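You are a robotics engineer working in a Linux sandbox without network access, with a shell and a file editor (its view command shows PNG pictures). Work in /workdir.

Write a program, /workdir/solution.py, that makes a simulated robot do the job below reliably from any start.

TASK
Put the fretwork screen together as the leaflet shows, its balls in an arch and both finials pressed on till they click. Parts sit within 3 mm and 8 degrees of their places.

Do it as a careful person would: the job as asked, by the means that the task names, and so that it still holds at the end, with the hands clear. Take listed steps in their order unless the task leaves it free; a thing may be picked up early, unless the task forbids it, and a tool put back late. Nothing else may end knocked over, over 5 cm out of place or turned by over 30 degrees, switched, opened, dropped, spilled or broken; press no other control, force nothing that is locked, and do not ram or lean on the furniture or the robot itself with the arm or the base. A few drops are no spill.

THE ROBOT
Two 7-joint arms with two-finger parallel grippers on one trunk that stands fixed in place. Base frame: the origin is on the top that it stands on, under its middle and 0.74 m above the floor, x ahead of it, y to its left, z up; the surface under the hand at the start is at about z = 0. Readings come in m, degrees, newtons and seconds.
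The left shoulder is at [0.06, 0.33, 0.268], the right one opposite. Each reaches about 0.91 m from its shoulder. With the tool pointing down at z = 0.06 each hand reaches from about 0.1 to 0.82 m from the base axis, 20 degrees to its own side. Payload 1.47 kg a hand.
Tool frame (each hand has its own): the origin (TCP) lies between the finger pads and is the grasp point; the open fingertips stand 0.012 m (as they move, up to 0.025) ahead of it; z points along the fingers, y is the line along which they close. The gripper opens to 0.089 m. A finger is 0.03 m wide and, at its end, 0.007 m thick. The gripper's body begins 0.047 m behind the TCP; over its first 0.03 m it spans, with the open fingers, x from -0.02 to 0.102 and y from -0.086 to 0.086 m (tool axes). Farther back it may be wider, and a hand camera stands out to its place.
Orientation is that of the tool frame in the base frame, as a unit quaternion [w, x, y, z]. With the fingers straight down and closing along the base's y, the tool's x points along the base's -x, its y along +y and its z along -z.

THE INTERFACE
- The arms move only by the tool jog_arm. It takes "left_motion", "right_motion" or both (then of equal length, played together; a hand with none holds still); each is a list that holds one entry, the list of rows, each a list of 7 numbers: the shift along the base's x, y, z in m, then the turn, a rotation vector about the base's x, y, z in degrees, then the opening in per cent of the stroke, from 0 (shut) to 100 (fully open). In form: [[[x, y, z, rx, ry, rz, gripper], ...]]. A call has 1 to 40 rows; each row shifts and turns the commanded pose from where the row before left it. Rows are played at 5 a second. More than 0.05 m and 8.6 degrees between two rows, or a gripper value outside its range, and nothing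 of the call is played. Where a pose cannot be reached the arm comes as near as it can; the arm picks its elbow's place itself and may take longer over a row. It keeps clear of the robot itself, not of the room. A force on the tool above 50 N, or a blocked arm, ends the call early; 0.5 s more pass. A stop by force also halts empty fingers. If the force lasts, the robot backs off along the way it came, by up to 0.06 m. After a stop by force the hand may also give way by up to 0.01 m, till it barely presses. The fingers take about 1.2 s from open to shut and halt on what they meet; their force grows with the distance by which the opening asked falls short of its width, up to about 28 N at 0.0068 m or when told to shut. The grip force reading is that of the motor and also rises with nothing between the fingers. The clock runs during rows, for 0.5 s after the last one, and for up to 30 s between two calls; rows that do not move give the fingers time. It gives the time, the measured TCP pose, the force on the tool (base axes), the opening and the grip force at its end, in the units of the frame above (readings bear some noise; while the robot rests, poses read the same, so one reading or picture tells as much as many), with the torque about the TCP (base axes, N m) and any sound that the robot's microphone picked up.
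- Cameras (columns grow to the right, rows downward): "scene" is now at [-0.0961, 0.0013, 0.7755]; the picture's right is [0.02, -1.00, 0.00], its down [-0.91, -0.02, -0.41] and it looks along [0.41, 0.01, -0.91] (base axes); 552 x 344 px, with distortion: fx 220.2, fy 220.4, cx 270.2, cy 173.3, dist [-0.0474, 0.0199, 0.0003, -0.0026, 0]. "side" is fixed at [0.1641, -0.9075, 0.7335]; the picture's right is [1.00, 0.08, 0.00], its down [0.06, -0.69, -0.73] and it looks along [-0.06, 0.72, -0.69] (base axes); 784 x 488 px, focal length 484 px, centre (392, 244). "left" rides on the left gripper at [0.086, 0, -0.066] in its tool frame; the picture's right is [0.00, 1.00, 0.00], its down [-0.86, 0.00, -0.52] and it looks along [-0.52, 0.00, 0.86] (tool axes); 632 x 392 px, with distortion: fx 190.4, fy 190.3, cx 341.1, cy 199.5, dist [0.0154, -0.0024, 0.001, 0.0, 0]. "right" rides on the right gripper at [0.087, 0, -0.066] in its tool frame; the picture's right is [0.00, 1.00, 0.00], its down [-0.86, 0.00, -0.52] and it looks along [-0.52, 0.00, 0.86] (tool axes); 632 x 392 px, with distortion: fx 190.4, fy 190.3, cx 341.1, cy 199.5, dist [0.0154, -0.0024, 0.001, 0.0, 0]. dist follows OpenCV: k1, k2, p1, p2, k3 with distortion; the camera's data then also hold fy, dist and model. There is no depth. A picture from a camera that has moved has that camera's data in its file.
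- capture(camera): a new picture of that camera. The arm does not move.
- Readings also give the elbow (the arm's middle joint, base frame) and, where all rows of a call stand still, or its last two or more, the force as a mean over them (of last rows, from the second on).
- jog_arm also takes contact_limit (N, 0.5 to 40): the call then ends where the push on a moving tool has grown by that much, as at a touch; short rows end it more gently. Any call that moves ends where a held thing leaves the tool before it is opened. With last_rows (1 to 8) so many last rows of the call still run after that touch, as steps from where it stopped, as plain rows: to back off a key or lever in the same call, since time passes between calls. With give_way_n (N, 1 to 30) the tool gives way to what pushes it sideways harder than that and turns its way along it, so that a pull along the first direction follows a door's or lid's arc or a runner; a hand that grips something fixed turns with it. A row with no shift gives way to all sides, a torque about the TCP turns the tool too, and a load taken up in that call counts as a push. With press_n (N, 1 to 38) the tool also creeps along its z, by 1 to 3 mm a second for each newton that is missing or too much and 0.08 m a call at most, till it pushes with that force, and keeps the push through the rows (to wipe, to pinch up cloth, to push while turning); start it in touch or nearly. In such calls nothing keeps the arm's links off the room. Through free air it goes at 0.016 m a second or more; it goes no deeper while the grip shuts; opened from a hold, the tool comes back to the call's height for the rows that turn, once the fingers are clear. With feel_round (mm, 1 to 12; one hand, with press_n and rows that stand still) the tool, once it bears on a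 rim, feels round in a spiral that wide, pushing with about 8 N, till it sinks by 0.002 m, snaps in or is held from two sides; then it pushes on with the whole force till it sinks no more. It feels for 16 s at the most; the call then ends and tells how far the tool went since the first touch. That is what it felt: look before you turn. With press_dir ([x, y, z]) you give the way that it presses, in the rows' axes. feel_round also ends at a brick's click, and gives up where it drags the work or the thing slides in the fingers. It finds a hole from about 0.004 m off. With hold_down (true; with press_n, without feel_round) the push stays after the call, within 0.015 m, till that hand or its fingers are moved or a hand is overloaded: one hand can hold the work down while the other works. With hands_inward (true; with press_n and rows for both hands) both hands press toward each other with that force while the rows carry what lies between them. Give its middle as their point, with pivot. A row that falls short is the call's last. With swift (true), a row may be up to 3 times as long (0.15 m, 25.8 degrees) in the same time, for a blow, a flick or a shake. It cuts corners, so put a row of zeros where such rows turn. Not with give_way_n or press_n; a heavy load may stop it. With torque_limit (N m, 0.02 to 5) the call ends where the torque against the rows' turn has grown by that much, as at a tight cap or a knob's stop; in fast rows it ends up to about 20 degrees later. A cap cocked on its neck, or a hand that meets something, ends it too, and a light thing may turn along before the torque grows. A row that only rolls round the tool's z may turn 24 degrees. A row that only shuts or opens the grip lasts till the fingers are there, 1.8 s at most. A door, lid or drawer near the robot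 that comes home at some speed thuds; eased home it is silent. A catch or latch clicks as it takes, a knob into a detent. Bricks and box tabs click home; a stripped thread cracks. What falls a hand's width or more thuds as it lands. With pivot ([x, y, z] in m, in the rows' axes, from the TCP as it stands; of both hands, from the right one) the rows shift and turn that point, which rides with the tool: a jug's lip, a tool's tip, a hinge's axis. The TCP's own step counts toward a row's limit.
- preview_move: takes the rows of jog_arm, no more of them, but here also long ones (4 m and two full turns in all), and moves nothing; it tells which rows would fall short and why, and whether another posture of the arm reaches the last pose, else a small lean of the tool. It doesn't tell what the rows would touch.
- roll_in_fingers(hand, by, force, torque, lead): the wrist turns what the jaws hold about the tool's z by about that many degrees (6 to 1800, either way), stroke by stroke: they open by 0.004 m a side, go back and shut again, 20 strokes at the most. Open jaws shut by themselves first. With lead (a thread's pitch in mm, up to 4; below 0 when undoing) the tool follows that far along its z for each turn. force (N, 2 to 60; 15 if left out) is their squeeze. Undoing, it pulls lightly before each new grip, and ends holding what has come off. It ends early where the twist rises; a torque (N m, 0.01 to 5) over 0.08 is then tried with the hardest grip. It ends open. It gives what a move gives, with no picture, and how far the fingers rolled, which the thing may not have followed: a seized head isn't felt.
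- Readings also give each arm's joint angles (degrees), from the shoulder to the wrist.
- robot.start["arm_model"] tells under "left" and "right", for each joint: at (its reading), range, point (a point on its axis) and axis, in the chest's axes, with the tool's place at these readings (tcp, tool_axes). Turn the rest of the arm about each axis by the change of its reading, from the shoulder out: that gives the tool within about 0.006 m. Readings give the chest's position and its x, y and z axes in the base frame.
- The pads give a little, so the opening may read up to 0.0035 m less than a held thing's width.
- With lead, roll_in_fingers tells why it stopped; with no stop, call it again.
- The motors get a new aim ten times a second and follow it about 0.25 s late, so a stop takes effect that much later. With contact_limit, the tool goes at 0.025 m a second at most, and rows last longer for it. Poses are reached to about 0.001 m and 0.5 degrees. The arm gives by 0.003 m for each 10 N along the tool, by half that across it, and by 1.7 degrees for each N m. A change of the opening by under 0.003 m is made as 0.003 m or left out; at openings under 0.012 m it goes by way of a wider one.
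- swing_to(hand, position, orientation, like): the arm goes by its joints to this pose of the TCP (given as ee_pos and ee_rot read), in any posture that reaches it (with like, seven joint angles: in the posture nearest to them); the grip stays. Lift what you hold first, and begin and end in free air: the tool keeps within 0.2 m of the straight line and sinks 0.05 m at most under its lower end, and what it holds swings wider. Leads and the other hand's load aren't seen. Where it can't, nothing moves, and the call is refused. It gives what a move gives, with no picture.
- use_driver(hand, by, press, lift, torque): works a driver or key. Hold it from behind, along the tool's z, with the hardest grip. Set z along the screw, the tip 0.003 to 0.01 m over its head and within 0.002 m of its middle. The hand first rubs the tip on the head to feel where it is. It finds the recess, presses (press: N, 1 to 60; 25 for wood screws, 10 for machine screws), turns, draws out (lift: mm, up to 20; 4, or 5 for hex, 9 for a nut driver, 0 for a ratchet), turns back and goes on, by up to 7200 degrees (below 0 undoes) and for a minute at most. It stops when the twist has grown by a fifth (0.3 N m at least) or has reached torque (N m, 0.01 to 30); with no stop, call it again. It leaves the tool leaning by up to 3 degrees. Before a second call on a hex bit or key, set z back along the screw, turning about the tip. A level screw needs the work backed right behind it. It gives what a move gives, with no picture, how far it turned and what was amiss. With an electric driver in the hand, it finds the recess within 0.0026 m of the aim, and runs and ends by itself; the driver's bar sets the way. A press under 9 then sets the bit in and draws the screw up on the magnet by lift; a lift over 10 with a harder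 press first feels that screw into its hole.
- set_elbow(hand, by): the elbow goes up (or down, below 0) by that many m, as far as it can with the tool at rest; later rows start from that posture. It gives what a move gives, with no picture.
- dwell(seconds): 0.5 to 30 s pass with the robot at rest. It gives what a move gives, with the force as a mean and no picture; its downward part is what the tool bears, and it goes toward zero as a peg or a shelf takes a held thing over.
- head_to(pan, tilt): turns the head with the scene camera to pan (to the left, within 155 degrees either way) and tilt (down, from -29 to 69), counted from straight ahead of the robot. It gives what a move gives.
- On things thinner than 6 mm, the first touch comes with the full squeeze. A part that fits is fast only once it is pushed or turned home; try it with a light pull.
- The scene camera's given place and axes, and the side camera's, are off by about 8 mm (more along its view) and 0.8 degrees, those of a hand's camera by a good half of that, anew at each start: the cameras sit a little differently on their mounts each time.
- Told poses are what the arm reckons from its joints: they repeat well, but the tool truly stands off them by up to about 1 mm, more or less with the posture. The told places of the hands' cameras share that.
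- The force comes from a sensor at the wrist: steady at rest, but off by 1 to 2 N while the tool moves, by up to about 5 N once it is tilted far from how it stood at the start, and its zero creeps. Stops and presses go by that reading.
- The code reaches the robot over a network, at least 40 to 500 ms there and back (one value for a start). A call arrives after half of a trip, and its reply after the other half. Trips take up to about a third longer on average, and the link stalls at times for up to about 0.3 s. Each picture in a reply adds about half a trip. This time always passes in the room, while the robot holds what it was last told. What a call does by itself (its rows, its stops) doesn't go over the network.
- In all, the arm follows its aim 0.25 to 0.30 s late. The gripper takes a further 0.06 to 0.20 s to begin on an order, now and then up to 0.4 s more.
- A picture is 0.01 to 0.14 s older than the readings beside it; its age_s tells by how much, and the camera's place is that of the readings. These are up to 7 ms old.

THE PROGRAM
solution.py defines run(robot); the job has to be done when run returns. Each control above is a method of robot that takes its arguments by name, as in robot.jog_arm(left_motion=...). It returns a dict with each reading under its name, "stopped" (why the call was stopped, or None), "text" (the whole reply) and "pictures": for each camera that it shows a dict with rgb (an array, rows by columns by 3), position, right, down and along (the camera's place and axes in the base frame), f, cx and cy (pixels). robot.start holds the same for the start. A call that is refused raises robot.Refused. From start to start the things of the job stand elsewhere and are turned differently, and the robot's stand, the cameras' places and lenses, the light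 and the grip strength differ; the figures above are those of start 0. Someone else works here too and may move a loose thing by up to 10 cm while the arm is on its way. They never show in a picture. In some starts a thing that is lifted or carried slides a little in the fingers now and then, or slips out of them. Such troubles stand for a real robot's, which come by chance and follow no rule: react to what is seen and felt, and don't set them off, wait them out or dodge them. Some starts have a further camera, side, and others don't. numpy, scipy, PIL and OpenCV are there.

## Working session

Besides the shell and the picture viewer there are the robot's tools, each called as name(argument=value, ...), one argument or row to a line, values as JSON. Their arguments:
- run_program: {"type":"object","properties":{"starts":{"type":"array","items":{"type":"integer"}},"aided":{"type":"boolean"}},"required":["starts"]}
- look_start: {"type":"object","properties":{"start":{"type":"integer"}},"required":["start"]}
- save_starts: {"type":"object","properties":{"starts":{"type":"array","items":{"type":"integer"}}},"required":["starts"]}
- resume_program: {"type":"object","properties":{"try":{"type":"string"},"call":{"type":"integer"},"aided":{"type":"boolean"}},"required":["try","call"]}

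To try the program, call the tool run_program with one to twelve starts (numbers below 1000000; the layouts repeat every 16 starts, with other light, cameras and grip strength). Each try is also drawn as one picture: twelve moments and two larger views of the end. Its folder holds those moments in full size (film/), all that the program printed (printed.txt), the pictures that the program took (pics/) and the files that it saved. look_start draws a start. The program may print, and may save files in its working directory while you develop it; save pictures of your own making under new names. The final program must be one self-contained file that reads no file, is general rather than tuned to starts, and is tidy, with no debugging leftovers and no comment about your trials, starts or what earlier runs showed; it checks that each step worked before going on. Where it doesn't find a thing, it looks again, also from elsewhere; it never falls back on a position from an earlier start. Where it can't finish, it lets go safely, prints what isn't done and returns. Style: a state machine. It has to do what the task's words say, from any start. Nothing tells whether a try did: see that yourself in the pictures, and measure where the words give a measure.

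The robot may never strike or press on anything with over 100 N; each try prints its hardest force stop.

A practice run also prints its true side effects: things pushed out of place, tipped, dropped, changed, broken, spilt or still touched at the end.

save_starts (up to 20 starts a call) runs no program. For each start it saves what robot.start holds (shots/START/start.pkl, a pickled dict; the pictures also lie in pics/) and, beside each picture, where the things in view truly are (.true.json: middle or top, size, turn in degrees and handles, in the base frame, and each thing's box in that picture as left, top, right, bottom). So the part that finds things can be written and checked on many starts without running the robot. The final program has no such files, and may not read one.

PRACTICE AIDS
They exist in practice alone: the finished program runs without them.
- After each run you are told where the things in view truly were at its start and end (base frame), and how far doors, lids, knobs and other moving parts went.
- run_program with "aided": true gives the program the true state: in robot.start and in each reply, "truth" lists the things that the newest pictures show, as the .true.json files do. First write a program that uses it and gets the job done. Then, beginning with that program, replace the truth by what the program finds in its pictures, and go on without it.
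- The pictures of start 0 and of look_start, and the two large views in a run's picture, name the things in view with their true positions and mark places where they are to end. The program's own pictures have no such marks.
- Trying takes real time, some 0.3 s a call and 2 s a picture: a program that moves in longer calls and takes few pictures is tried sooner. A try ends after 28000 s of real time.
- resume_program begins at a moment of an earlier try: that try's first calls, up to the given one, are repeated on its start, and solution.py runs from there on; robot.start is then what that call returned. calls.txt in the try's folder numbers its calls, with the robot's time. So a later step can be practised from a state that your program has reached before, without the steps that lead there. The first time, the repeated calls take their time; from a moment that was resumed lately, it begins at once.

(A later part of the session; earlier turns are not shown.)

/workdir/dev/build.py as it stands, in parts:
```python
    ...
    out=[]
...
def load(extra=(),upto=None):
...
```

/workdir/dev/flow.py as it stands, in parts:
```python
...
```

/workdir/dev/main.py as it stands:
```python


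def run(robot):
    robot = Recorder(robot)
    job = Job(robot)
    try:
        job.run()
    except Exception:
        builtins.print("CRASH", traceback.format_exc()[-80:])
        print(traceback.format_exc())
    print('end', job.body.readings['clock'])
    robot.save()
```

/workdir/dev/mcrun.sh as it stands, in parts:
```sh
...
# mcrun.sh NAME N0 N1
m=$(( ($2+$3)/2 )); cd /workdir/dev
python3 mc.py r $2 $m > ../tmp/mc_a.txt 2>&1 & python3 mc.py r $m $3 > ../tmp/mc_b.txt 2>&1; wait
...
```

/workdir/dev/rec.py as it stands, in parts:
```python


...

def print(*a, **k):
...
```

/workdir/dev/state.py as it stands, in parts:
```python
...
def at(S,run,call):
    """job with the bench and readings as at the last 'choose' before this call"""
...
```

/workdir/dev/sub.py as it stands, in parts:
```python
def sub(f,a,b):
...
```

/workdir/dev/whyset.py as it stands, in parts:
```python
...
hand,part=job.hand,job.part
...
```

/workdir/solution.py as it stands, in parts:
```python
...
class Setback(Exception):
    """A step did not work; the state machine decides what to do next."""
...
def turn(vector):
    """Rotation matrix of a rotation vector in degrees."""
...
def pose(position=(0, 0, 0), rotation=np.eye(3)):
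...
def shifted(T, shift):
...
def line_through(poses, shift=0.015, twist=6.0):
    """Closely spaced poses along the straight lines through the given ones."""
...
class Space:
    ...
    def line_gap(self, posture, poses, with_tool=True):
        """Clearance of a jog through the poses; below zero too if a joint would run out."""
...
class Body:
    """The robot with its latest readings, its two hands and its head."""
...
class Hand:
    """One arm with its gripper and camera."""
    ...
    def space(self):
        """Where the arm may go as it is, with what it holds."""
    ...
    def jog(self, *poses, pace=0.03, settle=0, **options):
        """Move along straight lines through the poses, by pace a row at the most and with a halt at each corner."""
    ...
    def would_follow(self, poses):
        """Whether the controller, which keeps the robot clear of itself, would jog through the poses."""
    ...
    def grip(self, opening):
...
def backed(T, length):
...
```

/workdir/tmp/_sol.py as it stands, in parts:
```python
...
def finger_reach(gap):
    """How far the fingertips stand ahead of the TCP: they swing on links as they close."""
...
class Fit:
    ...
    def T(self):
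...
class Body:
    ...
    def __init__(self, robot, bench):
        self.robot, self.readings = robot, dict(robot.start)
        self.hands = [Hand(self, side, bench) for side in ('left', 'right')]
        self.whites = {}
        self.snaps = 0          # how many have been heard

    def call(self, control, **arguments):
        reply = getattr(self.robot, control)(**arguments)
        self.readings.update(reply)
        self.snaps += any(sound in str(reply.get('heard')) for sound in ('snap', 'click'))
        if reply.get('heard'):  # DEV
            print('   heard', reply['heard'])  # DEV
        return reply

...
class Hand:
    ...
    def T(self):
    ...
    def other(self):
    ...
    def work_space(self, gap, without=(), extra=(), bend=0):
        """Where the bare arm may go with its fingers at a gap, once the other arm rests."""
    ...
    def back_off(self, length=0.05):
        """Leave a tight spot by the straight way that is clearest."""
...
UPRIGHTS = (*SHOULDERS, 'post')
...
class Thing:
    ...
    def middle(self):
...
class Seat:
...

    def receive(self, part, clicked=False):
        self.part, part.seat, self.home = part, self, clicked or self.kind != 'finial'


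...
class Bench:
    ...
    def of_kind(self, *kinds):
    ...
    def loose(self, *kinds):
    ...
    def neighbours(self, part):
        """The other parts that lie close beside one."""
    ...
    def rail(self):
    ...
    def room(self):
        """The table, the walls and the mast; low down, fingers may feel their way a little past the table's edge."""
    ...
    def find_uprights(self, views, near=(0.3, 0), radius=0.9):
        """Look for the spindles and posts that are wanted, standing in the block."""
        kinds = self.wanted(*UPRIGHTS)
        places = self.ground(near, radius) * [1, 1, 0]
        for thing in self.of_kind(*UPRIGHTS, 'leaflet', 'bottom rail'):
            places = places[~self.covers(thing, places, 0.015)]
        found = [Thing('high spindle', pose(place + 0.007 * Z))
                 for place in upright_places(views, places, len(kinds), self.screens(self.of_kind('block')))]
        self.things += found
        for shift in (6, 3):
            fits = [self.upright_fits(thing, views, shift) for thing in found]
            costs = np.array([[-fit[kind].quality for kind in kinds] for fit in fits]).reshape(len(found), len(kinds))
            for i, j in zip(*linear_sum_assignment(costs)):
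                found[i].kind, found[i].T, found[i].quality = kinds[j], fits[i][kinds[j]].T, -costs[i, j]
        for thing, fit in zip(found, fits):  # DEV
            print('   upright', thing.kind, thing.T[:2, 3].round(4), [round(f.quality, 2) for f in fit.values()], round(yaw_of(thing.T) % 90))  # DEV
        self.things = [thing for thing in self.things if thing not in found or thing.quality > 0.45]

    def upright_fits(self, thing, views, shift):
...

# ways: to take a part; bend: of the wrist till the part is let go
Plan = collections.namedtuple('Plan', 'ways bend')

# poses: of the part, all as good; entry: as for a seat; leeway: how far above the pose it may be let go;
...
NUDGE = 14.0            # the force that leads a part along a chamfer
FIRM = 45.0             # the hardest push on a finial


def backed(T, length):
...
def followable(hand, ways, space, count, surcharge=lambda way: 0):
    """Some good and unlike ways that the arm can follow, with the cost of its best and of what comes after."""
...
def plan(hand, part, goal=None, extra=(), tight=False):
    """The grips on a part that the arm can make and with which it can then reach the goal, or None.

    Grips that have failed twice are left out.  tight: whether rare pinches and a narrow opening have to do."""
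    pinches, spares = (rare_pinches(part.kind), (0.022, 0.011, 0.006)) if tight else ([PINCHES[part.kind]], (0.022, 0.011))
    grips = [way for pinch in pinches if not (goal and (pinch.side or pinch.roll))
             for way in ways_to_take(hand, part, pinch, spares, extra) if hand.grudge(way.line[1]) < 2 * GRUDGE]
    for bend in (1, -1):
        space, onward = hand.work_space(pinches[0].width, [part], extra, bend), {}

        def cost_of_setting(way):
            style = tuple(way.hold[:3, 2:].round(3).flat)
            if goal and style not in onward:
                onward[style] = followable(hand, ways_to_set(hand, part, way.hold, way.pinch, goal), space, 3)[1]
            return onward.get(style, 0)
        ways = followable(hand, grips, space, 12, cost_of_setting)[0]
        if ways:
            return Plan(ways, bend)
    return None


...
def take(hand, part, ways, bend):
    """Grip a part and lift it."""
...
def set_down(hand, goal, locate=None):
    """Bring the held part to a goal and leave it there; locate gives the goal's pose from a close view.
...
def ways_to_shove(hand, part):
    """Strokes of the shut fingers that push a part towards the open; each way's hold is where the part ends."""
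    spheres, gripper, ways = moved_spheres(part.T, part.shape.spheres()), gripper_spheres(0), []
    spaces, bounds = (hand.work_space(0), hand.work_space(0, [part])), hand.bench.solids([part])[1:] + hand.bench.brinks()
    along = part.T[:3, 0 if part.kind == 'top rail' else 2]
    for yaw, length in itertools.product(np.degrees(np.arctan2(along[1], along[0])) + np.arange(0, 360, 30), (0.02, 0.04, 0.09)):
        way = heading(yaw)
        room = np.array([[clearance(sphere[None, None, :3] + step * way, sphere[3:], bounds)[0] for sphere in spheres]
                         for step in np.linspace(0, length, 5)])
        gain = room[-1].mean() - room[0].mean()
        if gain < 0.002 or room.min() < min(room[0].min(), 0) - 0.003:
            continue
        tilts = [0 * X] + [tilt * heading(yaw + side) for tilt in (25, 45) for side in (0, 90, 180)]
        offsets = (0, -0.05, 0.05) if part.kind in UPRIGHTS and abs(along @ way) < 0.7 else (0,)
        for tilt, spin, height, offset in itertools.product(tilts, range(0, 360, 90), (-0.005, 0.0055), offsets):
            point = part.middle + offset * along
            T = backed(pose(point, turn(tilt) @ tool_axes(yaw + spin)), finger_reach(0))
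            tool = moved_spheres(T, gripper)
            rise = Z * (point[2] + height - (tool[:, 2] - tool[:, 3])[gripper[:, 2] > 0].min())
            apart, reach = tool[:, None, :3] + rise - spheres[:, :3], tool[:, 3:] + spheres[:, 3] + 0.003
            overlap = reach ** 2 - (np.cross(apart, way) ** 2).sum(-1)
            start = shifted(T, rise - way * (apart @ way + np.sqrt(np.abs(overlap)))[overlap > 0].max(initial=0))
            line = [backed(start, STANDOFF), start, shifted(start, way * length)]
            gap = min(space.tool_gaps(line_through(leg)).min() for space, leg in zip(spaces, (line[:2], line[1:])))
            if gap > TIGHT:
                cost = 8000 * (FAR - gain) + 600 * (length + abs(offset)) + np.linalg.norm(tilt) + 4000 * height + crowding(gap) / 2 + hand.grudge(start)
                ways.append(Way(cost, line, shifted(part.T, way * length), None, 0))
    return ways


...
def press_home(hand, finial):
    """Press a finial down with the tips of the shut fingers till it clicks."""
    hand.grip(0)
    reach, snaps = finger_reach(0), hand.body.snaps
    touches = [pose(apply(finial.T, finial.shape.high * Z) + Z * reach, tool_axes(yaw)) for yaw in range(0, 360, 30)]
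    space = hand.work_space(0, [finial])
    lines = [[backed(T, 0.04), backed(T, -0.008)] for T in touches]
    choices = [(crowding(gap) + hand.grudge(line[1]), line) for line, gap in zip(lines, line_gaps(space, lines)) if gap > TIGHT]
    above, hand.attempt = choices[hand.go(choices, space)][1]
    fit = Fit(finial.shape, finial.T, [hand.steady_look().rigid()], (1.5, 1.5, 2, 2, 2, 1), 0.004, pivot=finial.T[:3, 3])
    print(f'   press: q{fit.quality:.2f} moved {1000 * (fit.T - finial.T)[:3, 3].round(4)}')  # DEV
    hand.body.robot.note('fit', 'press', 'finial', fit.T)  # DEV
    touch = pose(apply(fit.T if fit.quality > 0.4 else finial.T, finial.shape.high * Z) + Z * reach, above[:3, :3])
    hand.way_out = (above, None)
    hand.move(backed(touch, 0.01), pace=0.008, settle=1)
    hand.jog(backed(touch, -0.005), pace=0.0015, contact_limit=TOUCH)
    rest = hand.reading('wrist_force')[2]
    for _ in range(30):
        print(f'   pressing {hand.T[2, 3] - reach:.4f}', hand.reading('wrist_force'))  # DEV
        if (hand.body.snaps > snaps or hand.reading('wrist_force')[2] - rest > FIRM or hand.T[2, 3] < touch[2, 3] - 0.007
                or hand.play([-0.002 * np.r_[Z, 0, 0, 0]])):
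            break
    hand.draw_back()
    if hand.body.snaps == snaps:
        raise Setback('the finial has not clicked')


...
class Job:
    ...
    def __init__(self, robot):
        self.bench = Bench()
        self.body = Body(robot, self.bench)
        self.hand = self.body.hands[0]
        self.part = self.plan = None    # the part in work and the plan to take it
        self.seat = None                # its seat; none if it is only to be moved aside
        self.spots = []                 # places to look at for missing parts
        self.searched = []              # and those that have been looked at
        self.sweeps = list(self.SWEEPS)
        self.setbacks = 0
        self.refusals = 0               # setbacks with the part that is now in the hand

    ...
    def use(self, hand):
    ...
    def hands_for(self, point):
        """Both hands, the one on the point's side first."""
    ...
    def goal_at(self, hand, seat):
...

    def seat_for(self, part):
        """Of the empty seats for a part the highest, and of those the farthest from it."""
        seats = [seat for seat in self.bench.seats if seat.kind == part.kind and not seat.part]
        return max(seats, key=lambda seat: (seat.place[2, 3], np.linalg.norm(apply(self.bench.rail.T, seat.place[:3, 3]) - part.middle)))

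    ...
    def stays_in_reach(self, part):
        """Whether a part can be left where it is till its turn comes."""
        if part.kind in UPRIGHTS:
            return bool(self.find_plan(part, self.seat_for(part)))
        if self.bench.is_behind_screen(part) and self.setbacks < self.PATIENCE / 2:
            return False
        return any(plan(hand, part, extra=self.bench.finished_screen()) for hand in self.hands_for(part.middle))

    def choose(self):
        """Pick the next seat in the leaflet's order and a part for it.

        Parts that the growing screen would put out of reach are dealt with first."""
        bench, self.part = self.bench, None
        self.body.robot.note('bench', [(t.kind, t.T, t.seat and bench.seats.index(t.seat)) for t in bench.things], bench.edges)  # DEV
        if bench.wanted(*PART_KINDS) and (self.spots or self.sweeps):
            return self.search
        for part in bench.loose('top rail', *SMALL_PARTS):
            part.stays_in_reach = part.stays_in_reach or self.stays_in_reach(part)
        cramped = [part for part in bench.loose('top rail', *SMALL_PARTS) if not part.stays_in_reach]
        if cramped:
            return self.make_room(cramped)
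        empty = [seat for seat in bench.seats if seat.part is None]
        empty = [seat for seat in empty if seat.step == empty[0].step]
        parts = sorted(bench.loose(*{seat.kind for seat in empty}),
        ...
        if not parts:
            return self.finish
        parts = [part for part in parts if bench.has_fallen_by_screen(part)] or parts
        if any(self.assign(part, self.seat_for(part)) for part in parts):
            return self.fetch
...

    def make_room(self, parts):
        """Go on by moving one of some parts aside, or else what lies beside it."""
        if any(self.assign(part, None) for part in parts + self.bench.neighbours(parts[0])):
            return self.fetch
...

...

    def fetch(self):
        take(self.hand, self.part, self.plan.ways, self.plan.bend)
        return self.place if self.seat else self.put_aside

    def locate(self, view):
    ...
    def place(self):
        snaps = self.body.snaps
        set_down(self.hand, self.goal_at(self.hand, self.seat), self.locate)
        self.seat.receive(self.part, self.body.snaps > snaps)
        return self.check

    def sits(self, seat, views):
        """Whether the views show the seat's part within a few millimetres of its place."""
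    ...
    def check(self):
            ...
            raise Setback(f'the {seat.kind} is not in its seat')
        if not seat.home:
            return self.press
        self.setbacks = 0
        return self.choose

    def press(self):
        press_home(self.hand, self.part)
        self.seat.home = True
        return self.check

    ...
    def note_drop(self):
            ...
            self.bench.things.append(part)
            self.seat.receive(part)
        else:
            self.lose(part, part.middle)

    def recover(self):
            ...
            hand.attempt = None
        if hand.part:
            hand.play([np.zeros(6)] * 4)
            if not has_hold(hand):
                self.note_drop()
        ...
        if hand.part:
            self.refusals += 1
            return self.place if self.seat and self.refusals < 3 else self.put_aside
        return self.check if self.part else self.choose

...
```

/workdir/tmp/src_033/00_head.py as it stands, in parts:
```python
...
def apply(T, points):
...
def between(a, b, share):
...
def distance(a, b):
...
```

```bash
cd /workdir/dev; cat sub.py; cat > /tmp/ed.py <<'E'
import sys; sys.path.insert(0,'/workdir/dev')
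from sub import *
# clicks
sub('50',"        self.snaps = 0          # how many have been heard\n","        self.clicked = False    # whether a click has been heard since the last part was fetched\n")
sub('50',"        self.snaps += any(sound","        self.clicked |= any(sound")
sub('60',"""    def receive(self, part, clicked=False):
        self.part, part.seat, self.home = part, self, clicked or self.kind != 'finial'
""","""    def receive(self, part):
        self.part, part.seat, self.home = part, self, self.kind != 'finial'
""")
sub('70',"    reach, snaps = finger_reach(0), hand.body.snaps\n","    reach = finger_reach(0)\n")
sub('70',"if (hand.body.snaps > snaps or hand.reading","if (hand.body.clicked or hand.reading")
sub('70',"    if hand.body.snaps == snaps:\n","    if not hand.body.clicked:\n")
sub('80',"""    def fetch(self):
        take(self.hand, self.part, self.plan.ways, self.plan.bend)
""","""    def fetch(self):
        self.body.clicked = False
        take(self.hand, self.part, self.plan.ways, self.plan.bend)
""")
sub('80',"""        snaps = self.body.snaps
        set_down(self.hand, self.goal_at(self.hand, self.seat), self.locate)
        self.seat.receive(self.part, self.body.snaps > snaps)
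        return self.check
""","""        set_down(self.hand, self.goal_at(self.hand, self.seat), self.locate)
        self.seat.receive(self.part)
        self.refusals = 0
        return self.check
""")
sub('80',"""        if not seat.home:
            return self.press
""","""        seat.home |= self.body.clicked
        if not seat.home and self.refusals < 5:
            return self.press
""")
sub('80',"""        press_home(self.hand, self.part)
        self.seat.home = True
""","""        press_home(self.hand, self.part)
""")
sub('80',"""        if hand.part:
            self.refusals += 1
            return""","""        self.refusals += 1
        if hand.part:
            return""")
sub('80',"# setbacks with the part that is now in the hand","# setbacks in setting the part in, or in pressing it home")
sub('80',"""            self.seat.receive(part)
        else:""","""            self.seat.receive(part)
            if not hand.way_out:
                hand.back_off()
        else:""")
# false uprights
sub('60',"""        self.things = [thing for thing in self.things if thing not in found or thing.quality > 0.45]
""","""        for thing in sorted(found, key=lambda thing: thing.quality):
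            if thing.quality < 0.45 or any(distance(thing.T, other.T) < 0.025 for other in self.of_kind(*UPRIGHTS) if other is not thing):
                self.things.remove(thing)
""")
# plans
sub('70',"""# ways: to take a part; bend: of the wrist till the part is let go
Plan = collections.namedtuple('Plan', 'ways bend')
""","""# ways: to take a part; bend: of the wrist till the part is let go
Plan = collections.namedtuple('Plan', 'cost hand ways bend')
""")
sub('70',"            return Plan(ways, bend)\n","            return Plan(min(way.cost for way in ways), hand, ways, bend)\n")
sub('70',"FIRM = 45.0             # the hardest push on a finial\n","FIRM = 45.0             # the hardest push on a finial\nEASY = 340              # the cost under which a plan needs no better one\n")
between('80',"    def seat_for(self, part):","        if self.bench.is_behind_screen",'''    def seats_for(self, part):
        """The highest of the empty seats for a part, the farthest from it first."""
        seats = [seat for seat in self.bench.seats if seat.kind == part.kind and not seat.part]
        return sorted((seat for seat in seats if seat.place[2, 3] == max(other.place[2, 3] for other in seats)),
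                      key=lambda seat: -np.linalg.norm(apply(self.bench.rail.T, seat.place[:3, 3]) - part.middle))

    def find_plan(self, part, seats):
        """The first easy plan to bring a part to one of some seats, or else the least hard: (plan, seat)."""
        found = []
        for tight, seat, hand in itertools.product((False, True), seats, self.hands_for(part.middle)):
            option = plan(hand, part, seat and self.goal_at(hand, seat), tight=tight)
            found += [(option, seat)] * bool(option)
            if option and option.cost < EASY:
                break
        return min(found, key=lambda item: item[0].cost, default=(None, None))

    def assign(self, part, seats):
        """Make a part the one in work if there is a plan for it; with None for a seat it is only to be moved."""
        self.plan, self.seat = self.find_plan(part, seats)
        if self.plan:
            self.use(self.plan.hand)
            self.part, self.refusals = part, 0
        return self.plan

    def stays_in_reach(self, part):
        """Whether a part can be left where it is till its turn comes."""
        if part.kind in UPRIGHTS:
            option = self.find_plan(part, self.seats_for(part))[0]
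            return bool(option) and option.cost < EASY
''')
sub('80',"self.assign(part, self.seat_for(part))","self.assign(part, self.seats_for(part))")
sub('80',"        if any(self.assign(part, None) for part in parts + self.bench.neighbours(parts[0])):",
 "        if any(self.assign(part, [None]) for part in parts + self.bench.neighbours(parts[0]) if not part.stands_in_hole):")
E
python3 /tmp/ed.py; grep -n "snaps\|seat_for\|find_plan\|\.plan\b" ../src/*.py *.py | cut -c1-170; sed -n '/^def distance/,/^$/p' ../src/00_head.py
```

```text
def sub(f,a,b):
    f=f if '/' in f else __import__('glob').glob('/workdir/src/%s*'%f)[0]
    s=open(f).read(); assert s.count(a)==1,(f,a[:70],s.count(a)); open(f,'w').write(s.replace(a,b))
def between(f,a,z,b):
    """replace from a up to (not including) z"""
    f=f if '/' in f else __import__('glob').glob('/workdir/src/%s*'%f)[0]
    s=open(f).read(); assert s.count(a)==1,(f,a[:70],s.count(a)); i=s.index(a); j=s.index(z,i+len(a)) if z else len(s); open(f,'w').write(s[:i]+b+s[j:])
../src/60_bench.py:163:    def find_plank(self, kind, views, near=(0.3, 0), radius=0.9):
../src/60_bench.py:183:            self.find_plank('block', views, places.mean(0), 0.012)
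../src/60_bench.py:309:                self.find_plank(kind, views, near, radius)
../src/80_job.py:14:        self.part = self.plan = None    # the part in work and the plan to take it
../src/80_job.py:170:    def find_plan(self, part, seats):
../src/80_job.py:182:        self.plan, self.seat = self.find_plan(part, seats)
../src/80_job.py:183:        if self.plan:
../src/80_job.py:184:            self.use(self.plan.hand)
../src/80_job.py:186:        return self.plan
../src/80_job.py:191:            option = self.find_plan(part, self.seats_for(part))[0]
../src/80_job.py:244:        take(self.hand, self.part, self.plan.ways, self.plan.bend)
block.py:22:    print('plan',[bool(S.plan(h,part,tight=t)) for h in job.body.hands for t in (0,1)],'shoves',[len(S.ways_to_shove(h,part)) for h in job.body.hands])
costs.py:9:        a=[S.plan(h,p,extra=B.finished_screen()) for h in hands]; c=min([x.cost for x in a if x],default=np.inf)
costs.py:12:            b=[min([x.cost for x in (S.plan(h,p,tight=tt) for h in hands) if x],default=np.inf) for tt in(0,1)]; s+='[now %.0f tight %.0f %.0fs]'%(*b,time.tim
lie.py:17:            w=min(job.plan.ways,key=lambda w:w.cost); msg='%s %s n%d cost %.0f pinch %s lean %.0f inset %.4f open %.3f'%(how,h.side,len(job.plan.ways),w.cost,np
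low.py:10:        w=min(job.plan.ways,key=lambda w:w.cost); B.things.remove(job.part); h.part,h.hold=job.part,w.hold
railtest.py:13:        P=S.plan(job.body.hands[1],p,job.goal_at(job.body.hands[1],seat)); print('   plan',P and round(P.cost))
whygo.py:8:hand,part,P=job.hand,job.part,job.plan
whyroute.py:6:job.choose(); hand,part,P=job.hand,job.part,job.plan
whyset.py:7:print(job.choose().__name__, job.part.kind, job.part.middle.round(3), job.hand.side, job.seat and job.seat.place[:3,3], 'bend',job.plan.bend)
whyset.py:10:w=min(job.plan.ways,key=lambda w:np.linalg.norm(S.turn_between(w.line[1],hand.T))+1000*S.distance(w.line[2],hand.T))
world.py:22:        B.find_uprights(vs); B.find_block(vs); B.find_plank('top rail',vs); B.find_plank('board',vs); B.find_pegs(vs); B.find_small_parts(vs)
def distance(a, b):
    return float(np.linalg.norm(a[:3, 3] - b[:3, 3]))
```

```bash
cd /workdir/dev; cat > /tmp/ed.py <<'E'
import sys; sys.path.insert(0,'/workdir/dev')
from sub import *
sub('70',"Plan(min(way.cost for way in ways), hand, ways, bend)","Plan(min(way.cost for way in ways) + 100 * tight, hand, ways, bend)")
sub('70','''    """Strokes of the shut fingers that push a part towards the open; each way's hold is where the part ends."""''',
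'''    """Strokes of the shut fingers that push a part towards the open, or tip the top rail off its edge.

    Each way's hold is where the part ends."""''')
sub('70',"""        gain = room[-1].mean() - room[0].mean()
""","""        tips = part.kind == 'top rail' and part.tilt > 60 and abs(along @ way) < 0.3 and length < 0.05
        gain = room[-1].mean() - room[0].mean() + 0.03 * tips
""")
sub('70',"""        for tilt, spin, height, offset in itertools.product(tilts, range(0, 360, 90), (-0.005, 0.0055), offsets):
""","""        for tilt, spin, height, offset in itertools.product(tilts, range(0, 360, 90), (0.012,) if tips else (-0.005, 0.0055), offsets):
""")
E
python3 /tmp/ed.py; cd ..; python3 dev/build.py dev/rec.py dev/main.py; cd dev; cat > /tmp/t.py <<'E'
import sys; sys.path.insert(0,'/workdir/dev')
from state import *
S=build.load(); np.set_printoptions(linewidth=200,suppress=True)
for c in (754,839):
    job=at(S,'033_start71',c); p=job.bench.loose('top rail')[0]; print(p.middle.round(3),p.tilt,p.T[:3,0].round(2))
    for h in job.body.hands:
        ws=S.followable(h,S.ways_to_shove(h,p),h.work_space(0),9)[0]
        for w in ws[:4]: print(h.side,round(w.cost),w.line[1][:3,3].round(3),(w.line[2]-w.line[1])[:3,3].round(3),w.line[1][:3,2].round(2),w.line[1][:3,1].round(2))
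import time
for c in (380,420):
    job=at(S,'033_start72',c); t=time.time()
    for p in job.bench.loose('top rail',*S.SMALL_PARTS): p.stays_in_reach=True
    print(job.choose().__name__, job.part.kind, job.hand.side, job.seat and job.seat.place[:3,3], job.plan.cost, time.time()-t)
for run,c in (('033_start71',430),('033_start74',284)):
    job=at(S,run,c); t=time.time()
    for p in job.bench.loose('top rail',*S.SMALL_PARTS): p.stays_in_reach=True
    print(job.choose().__name__, job.part.kind, job.hand.side, job.seat and job.seat.place[:3,3], job.plan.cost, time.time()-t)
E
python3 /tmp/t.py; python3 flow.py 033_start74 250 380 | cut -c1-200
```

```text
[0.444 0.356 0.016] 89.14030383036172 [-0.02  1.    0.  ]
left 163 [0.467 0.357 0.053] [-0.02 -0.    0.  ] [ 0.  0. -1.] [1.   0.02 0.  ]
left 163 [0.467 0.357 0.053] [-0.02 -0.    0.  ] [ 0.  0. -1.] [-1.   -0.02  0.  ]
left 166 [0.474 0.357 0.053] [-0.02 -0.    0.  ] [ 0.  0. -1.] [ 0.02 -1.    0.  ]
left 166 [0.474 0.357 0.053] [-0.02 -0.    0.  ] [ 0.  0. -1.] [-0.02  1.    0.  ]
right 188 [0.467 0.347 0.056] [-0.02 -0.    0.  ] [-0.01  0.42 -0.91] [1.   0.02 0.  ]
right 188 [0.467 0.347 0.056] [-0.02 -0.    0.  ] [-0.01  0.42 -0.91] [-1.   -0.02  0.  ]
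right 190 [0.475 0.347 0.052] [-0.02 -0.    0.  ] [-0.01  0.42 -0.91] [ 0.02 -0.91 -0.42]
right 190 [0.475 0.347 0.052] [-0.02 -0.    0.  ] [-0.01  0.42 -0.91] [-0.02  0.91  0.42]
[0.398 0.345 0.017] 89.61506928737515 [0.32 0.95 0.  ]
left 163 [0.42  0.337 0.054] [-0.019  0.006  0.   ] [ 0.  0. -1.] [ 0.95 -0.32  0.  ]
left 163 [0.42  0.337 0.054] [-0.019  0.006  0.   ] [ 0.  0. -1.] [-0.95  0.32  0.  ]
left 166 [0.427 0.335 0.054] [-0.019  0.006  0.   ] [ 0.  0. -1.] [-0.32 -0.95  0.  ]
left 166 [0.427 0.335 0.054] [-0.019  0.006  0.   ] [ 0.  0. -1.] [0.32 0.95 0.  ]
right 189 [0.416 0.328 0.057] [-0.019  0.006  0.   ] [ 0.14  0.4  -0.91] [ 0.95 -0.32  0.  ]
right 189 [0.416 0.328 0.057] [-0.019  0.006  0.   ] [ 0.14  0.4  -0.91] [-0.95  0.32 -0.  ]
right 190 [0.424 0.325 0.054] [-0.019  0.006  0.   ] [ 0.14  0.4  -0.91] [-0.29 -0.86 -0.42]
right 190 [0.424 0.325 0.054] [-0.019  0.006  0.   ] [ 0.14  0.4  -0.91] [0.29 0.86 0.42]
fetch post left [0.155 0.    0.007] 272.3793327943936 0.4078633785247803
fetch post left [0.155 0.    0.007] 272.61922668986165 0.3981451988220215
fetch middle spindle left [0.05  0.    0.007] 255.9129817051803 0.31768131256103516

253 fetch | take high spindle left lean 0 cost 48 opening 0.034 z [-0. -0. -1.] yaw 75 q [-6. -55. -0. 163. 0. 73. 69.] | Setback: the high spindle is no longer where it was
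260 search | fallen high spindle [0.2693 0.0358 0.0086] 88.5 0.55 | fallen high spindle [0.2672 0.0615 0.0211] 86.6 0.45
273 search | fallen high spindle [0.2703 0.0359 0.0092] 90.1 0.69
284 fetch | take high spindle left lean 90 cost 429 opening 0.041 z [-0. 0. -1.] yaw -69 q [7. -10. 48. 151. 12. 37. -24.]
295 place | Setback: the left hand cannot get there
297 place | Setback: the left hand cannot get there
299 place | Setback: the left hand cannot get there
301 put_aside | aside high spindle [0.242 0.109 0.01] -> [0.397 0.112 0.01]
312 search | fallen high spindle [0.4731 0.1358 0.0086] 90.3 0.79
325 fetch | take high spindle left lean 90 cost 363 opening 0.034 z [-0.01 -0. -1.] yaw -159 q [-23. 22. 46. 121. -22. 45. -122.]
335 place
348 fetch | take middle spindle left lean 0 cost 49 opening 0.034 z [0. 0.01 -1.] yaw -0 q [3. -55. -14. 162. -12. 73. -1.]
359 place
371 fetch | take middle spindle left lean 0 cost 49 opening 0.034 z [-0. 0.01 -1.] yaw 0 q [4. -46. -24. 156. -19. 69. -6.]Traceback (most recent call last):
  File "/tmp/t.py", line 17, in <module>
    print(job.choose().__name__, job.part.kind, job.hand.side, job.seat and job.seat.place[:3,3], job.plan.cost, time.time()-t)
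          ~~~~~~~~~~^^
  File "/workdir/tmp/_sol.py", line 2318, in choose
    if any(self.assign(part, self.seats_for(part)) for part in parts):
       ~~~^^^^^^^^^^^^^^^^^^^^^^^^^^^^^^^^^^^^^^^^^^^^^^^^^^^^^^^^^^^
  File "/workdir/tmp/_sol.py", line 2318, in <genexpr>
    if any(self.assign(part, self.seats_for(part)) for part in parts):
           ~~~~~~~~~~~^^^^^^^^^^^^^^^^^^^^^^^^^^^^
  File "/workdir/tmp/_sol.py", line 2285, in assign
    self.use(self.plan.hand)
    ~~~~~~~~^^^^^^^^^^^^^^^^
  File "/workdir/tmp/_sol.py", line 2137, in use
    hand.other.rest()
    ~~~~~~~~~~~~~~~^^
  File "/workdir/tmp/_sol.py", line 1239, in rest
    if np.abs(self.posture - posture).max() < 15 or self.swing(posture, self.space()):
                                                    ~~~~~~~~~~^^^^^^^^^^^^^^^^^^^^^^^
  File "/workdir/tmp/_sol.py", line 1221, in swing
    reply = self.body.call('swing_to', hand=self.side, position=T[:3, 3].tolist(), like=step.tolist(),
                           orientation=np.roll(Rotation.from_matrix(T[:3, :3]).as_quat(), 1).tolist())
  File "/workdir/tmp/_sol.py", line 1088, in call
    reply = getattr(self.robot, control)(**arguments)
            ~~~~~~~^^^^^^^^^^^^^^^^^^^^^
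AttributeError: 'R' object has no attribute 'swing_to'
```

```bash
cd /workdir/dev; python3 - <<'E'
from sub import *
sub('70',"abs(along @ way) < 0.3 and length < 0.05","abs(along @ way) < 0.3 and length == 0.04")
E
cat main.py; cat rec.py; cat build.py; cat mcrun.sh; ls /workdir/runs/033_start71/; grep -n "^ *7[345][0-9] " /workdir/runs/033_start71/calls.txt | cut -c1-120 | sed -n 5,28p
```

```text
def run(robot):
    robot = Recorder(robot)
    job = Job(robot)
    try:
        job.run()
    except Exception:
        builtins.print("CRASH", traceback.format_exc()[-80:])
        print(traceback.format_exc())
    print('end', job.body.readings['clock'])
    robot.save()


# DEV<
import pickle, time, traceback, builtins
_out = None


def print(*a, **k):
    global _out
    _out = _out or open('out.txt', 'w')
    builtins.print(*a, file=_out, flush=True)


class Recorder:
    def __init__(self, robot):
        self.robot, self.start, self.Refused, self.log = robot, robot.start, robot.Refused, []
        self.log.append(('start', {}, self.pack(robot.start)))

    def pack(self, reply):
        reply = dict(reply)
        if reply.get('pictures'):
            reply['pictures'] = {c: {**p, 'rgb': cv2.imencode('.png', np.asarray(p['rgb']))[1]} for c, p in reply['pictures'].items()}
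        return reply

    def __getattr__(self, name):
        def call(**kw):
            try:
                reply = getattr(self.robot, name)(**kw)
            except self.Refused as e:
                self.log.append((name, kw, str(e)))
                raise
            self.log.append((name, kw, self.pack(reply)))
            return reply
        return call

    def note(self, *a):
        self.log.append(('note', a, None))

    def save(self):
        pickle.dump(self.log, open('log.pkl', 'wb'))
# DEV>
import glob,re,sys
def source(dev=True,extra=(),upto=None):
    out=[]
    for f in sorted(glob.glob('/workdir/src/*.py')):
        if upto and f.split('/')[-1][:2]>upto: continue
        out.append(open(f).read())
    s=''.join(out)
    if not dev:
        s=re.sub(r'(?ms)^[ ]*# DEV<.*?# DEV>\n','',s); s=re.sub(r'(?m)^.*# DEV\n','',s)
    return s+''.join('\n'+open(e).read() for e in extra)
def load(extra=(),upto=None):
    import types
    src=source(True,extra,upto); open('/workdir/tmp/_sol.py','w').write(src)
    m=types.ModuleType('sol'); exec(compile(src,'/workdir/tmp/_sol.py','exec'),m.__dict__); return m
if __name__=='__main__':
    a=sys.argv[1:]
    final='final' in a
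    open('/workdir/solution.py','w').write(source(not final,[x for x in a if x.endswith('.py')]))
#!/bin/bash
# mcrun.sh NAME N0 N1
m=$(( ($2+$3)/2 )); cd /workdir/dev
python3 mc.py r $2 $m > ../tmp/mc_a.txt 2>&1 & python3 mc.py r $m $3 > ../tmp/mc_b.txt 2>&1; wait
cat ../tmp/mc_a.txt ../tmp/mc_b.txt > ../tmp/mc_$1.txt
for k in spindle post ball finial "top rail"; do echo "$k: $(grep -E "^[0-9]+ FAIL .. [a-z ]*$k \[" ../tmp/mc_$1.txt | wc -l) of $(grep -E "^[0-9]+ (ok|FAIL) .. [a-z ]*$k \[" ../tmp/mc_$1.txt | wc -l)"; done
grep -E "FAIL|Error" ../tmp/mc_$1.txt | cut -c1-170
calls.txt
film
film.png
log.pkl
out.txt
pics
printed.txt
solution.py
734:734 1340.3 s jog_arm
735:735 1342.4 s jog_arm
736:736 1342.7 s preview_move
737:737 1345.0 s jog_arm
738:738 1346.1 s jog_arm
739:739 1346.4 s capture
740:740 1346.9 s preview_move
741:741 1349.7 s jog_arm
742:742 1350.8 s jog_arm
743:743 1351.1 s capture
744:744 1351.6 s preview_move
745:745 1356.5 s jog_arm
746:746 1357.5 s jog_arm
747:747 1357.8 s capture
748:748 1368.8 s jog_arm
749:749 1373.3 s swing_to
750:750 1374.4 s jog_arm
751:751 1374.7 s capture
752:752 1375.2 s preview_move
753:753 1378.1 s jog_arm
754:754 1379.1 s jog_arm
755:755 1379.5 s capture
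756:756 1383.0 s swing_to
757:757 1384.0 s jog_arm
```

```bash
cd /workdir/dev; cat > letgo.py <<'E'


# practice rig: let go of some parts on their way, to exercise finding and taking them anew
_move, _rng, _gone = Hand.move, None, collections.Counter()


def _letting_go(self, *poses, **options):
    global _rng
    _rng = _rng or np.random.default_rng(int(1e4 * np.abs(self.body.robot.start['left_ee_pos']).sum()))
    if self.part and self.part.kind == 'top rail' and _gone['top rail'] < 1:
        _gone['top rail'] += 1
        rail = self.T @ self.hold
        for up, roll in itertools.product((0.03, 0.05, 0.07, 0.1), (80, -80)):
            line = [shifted(self.T, Z * up), pose(rail[:3, 3] + Z * up, turn(rail[:3, 0] * roll)) @ shifted(self.T, -rail[:3, 3])]
            if self.space().line_gap(self.posture, [self.T, *line]) > 0.002 and self.would_follow(line):
                _move(self, *line, **options)
                print('   LETGO rolled top rail', (self.T @ self.hold)[:3, 3].round(3))
                self.grip(self.gap + 0.012)
                self.jog(backed(self.T, 0.04))
                raise Setback('the top rail has left the fingers')
    if self.part and distance(self.T, poses[-1]) > 0.1 and _gone[self.part.kind] < 1 and _rng.random() < 0.35:
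        line = line_through([self.T, *poses], 0.03, 8)
        _gone[self.part.kind] += 1
        _move(self, *line[1:_rng.integers(2, len(line) + 1)], **options)
        print('   LETGO', self.part.kind, (self.T @ self.hold)[:3, 3].round(3))
        self.grip(self.gap + 0.012)
        raise Setback(f'the {self.part.kind} has left the fingers')
    return _move(self, *poses, **options)


Hand.move = _letting_go
E
cd ..; python3 dev/build.py dev/letgo.py dev/rec.py dev/main.py; python3 -c "import ast;ast.parse(open('solution.py').read())"; rm -rf tmp/src_034; cp -r src tmp/src_034
df -h /workdir | tail -1; du -sh runs
```

```text
/dev/vda        252G   11G   72G  13% /
7.8G	runs
```

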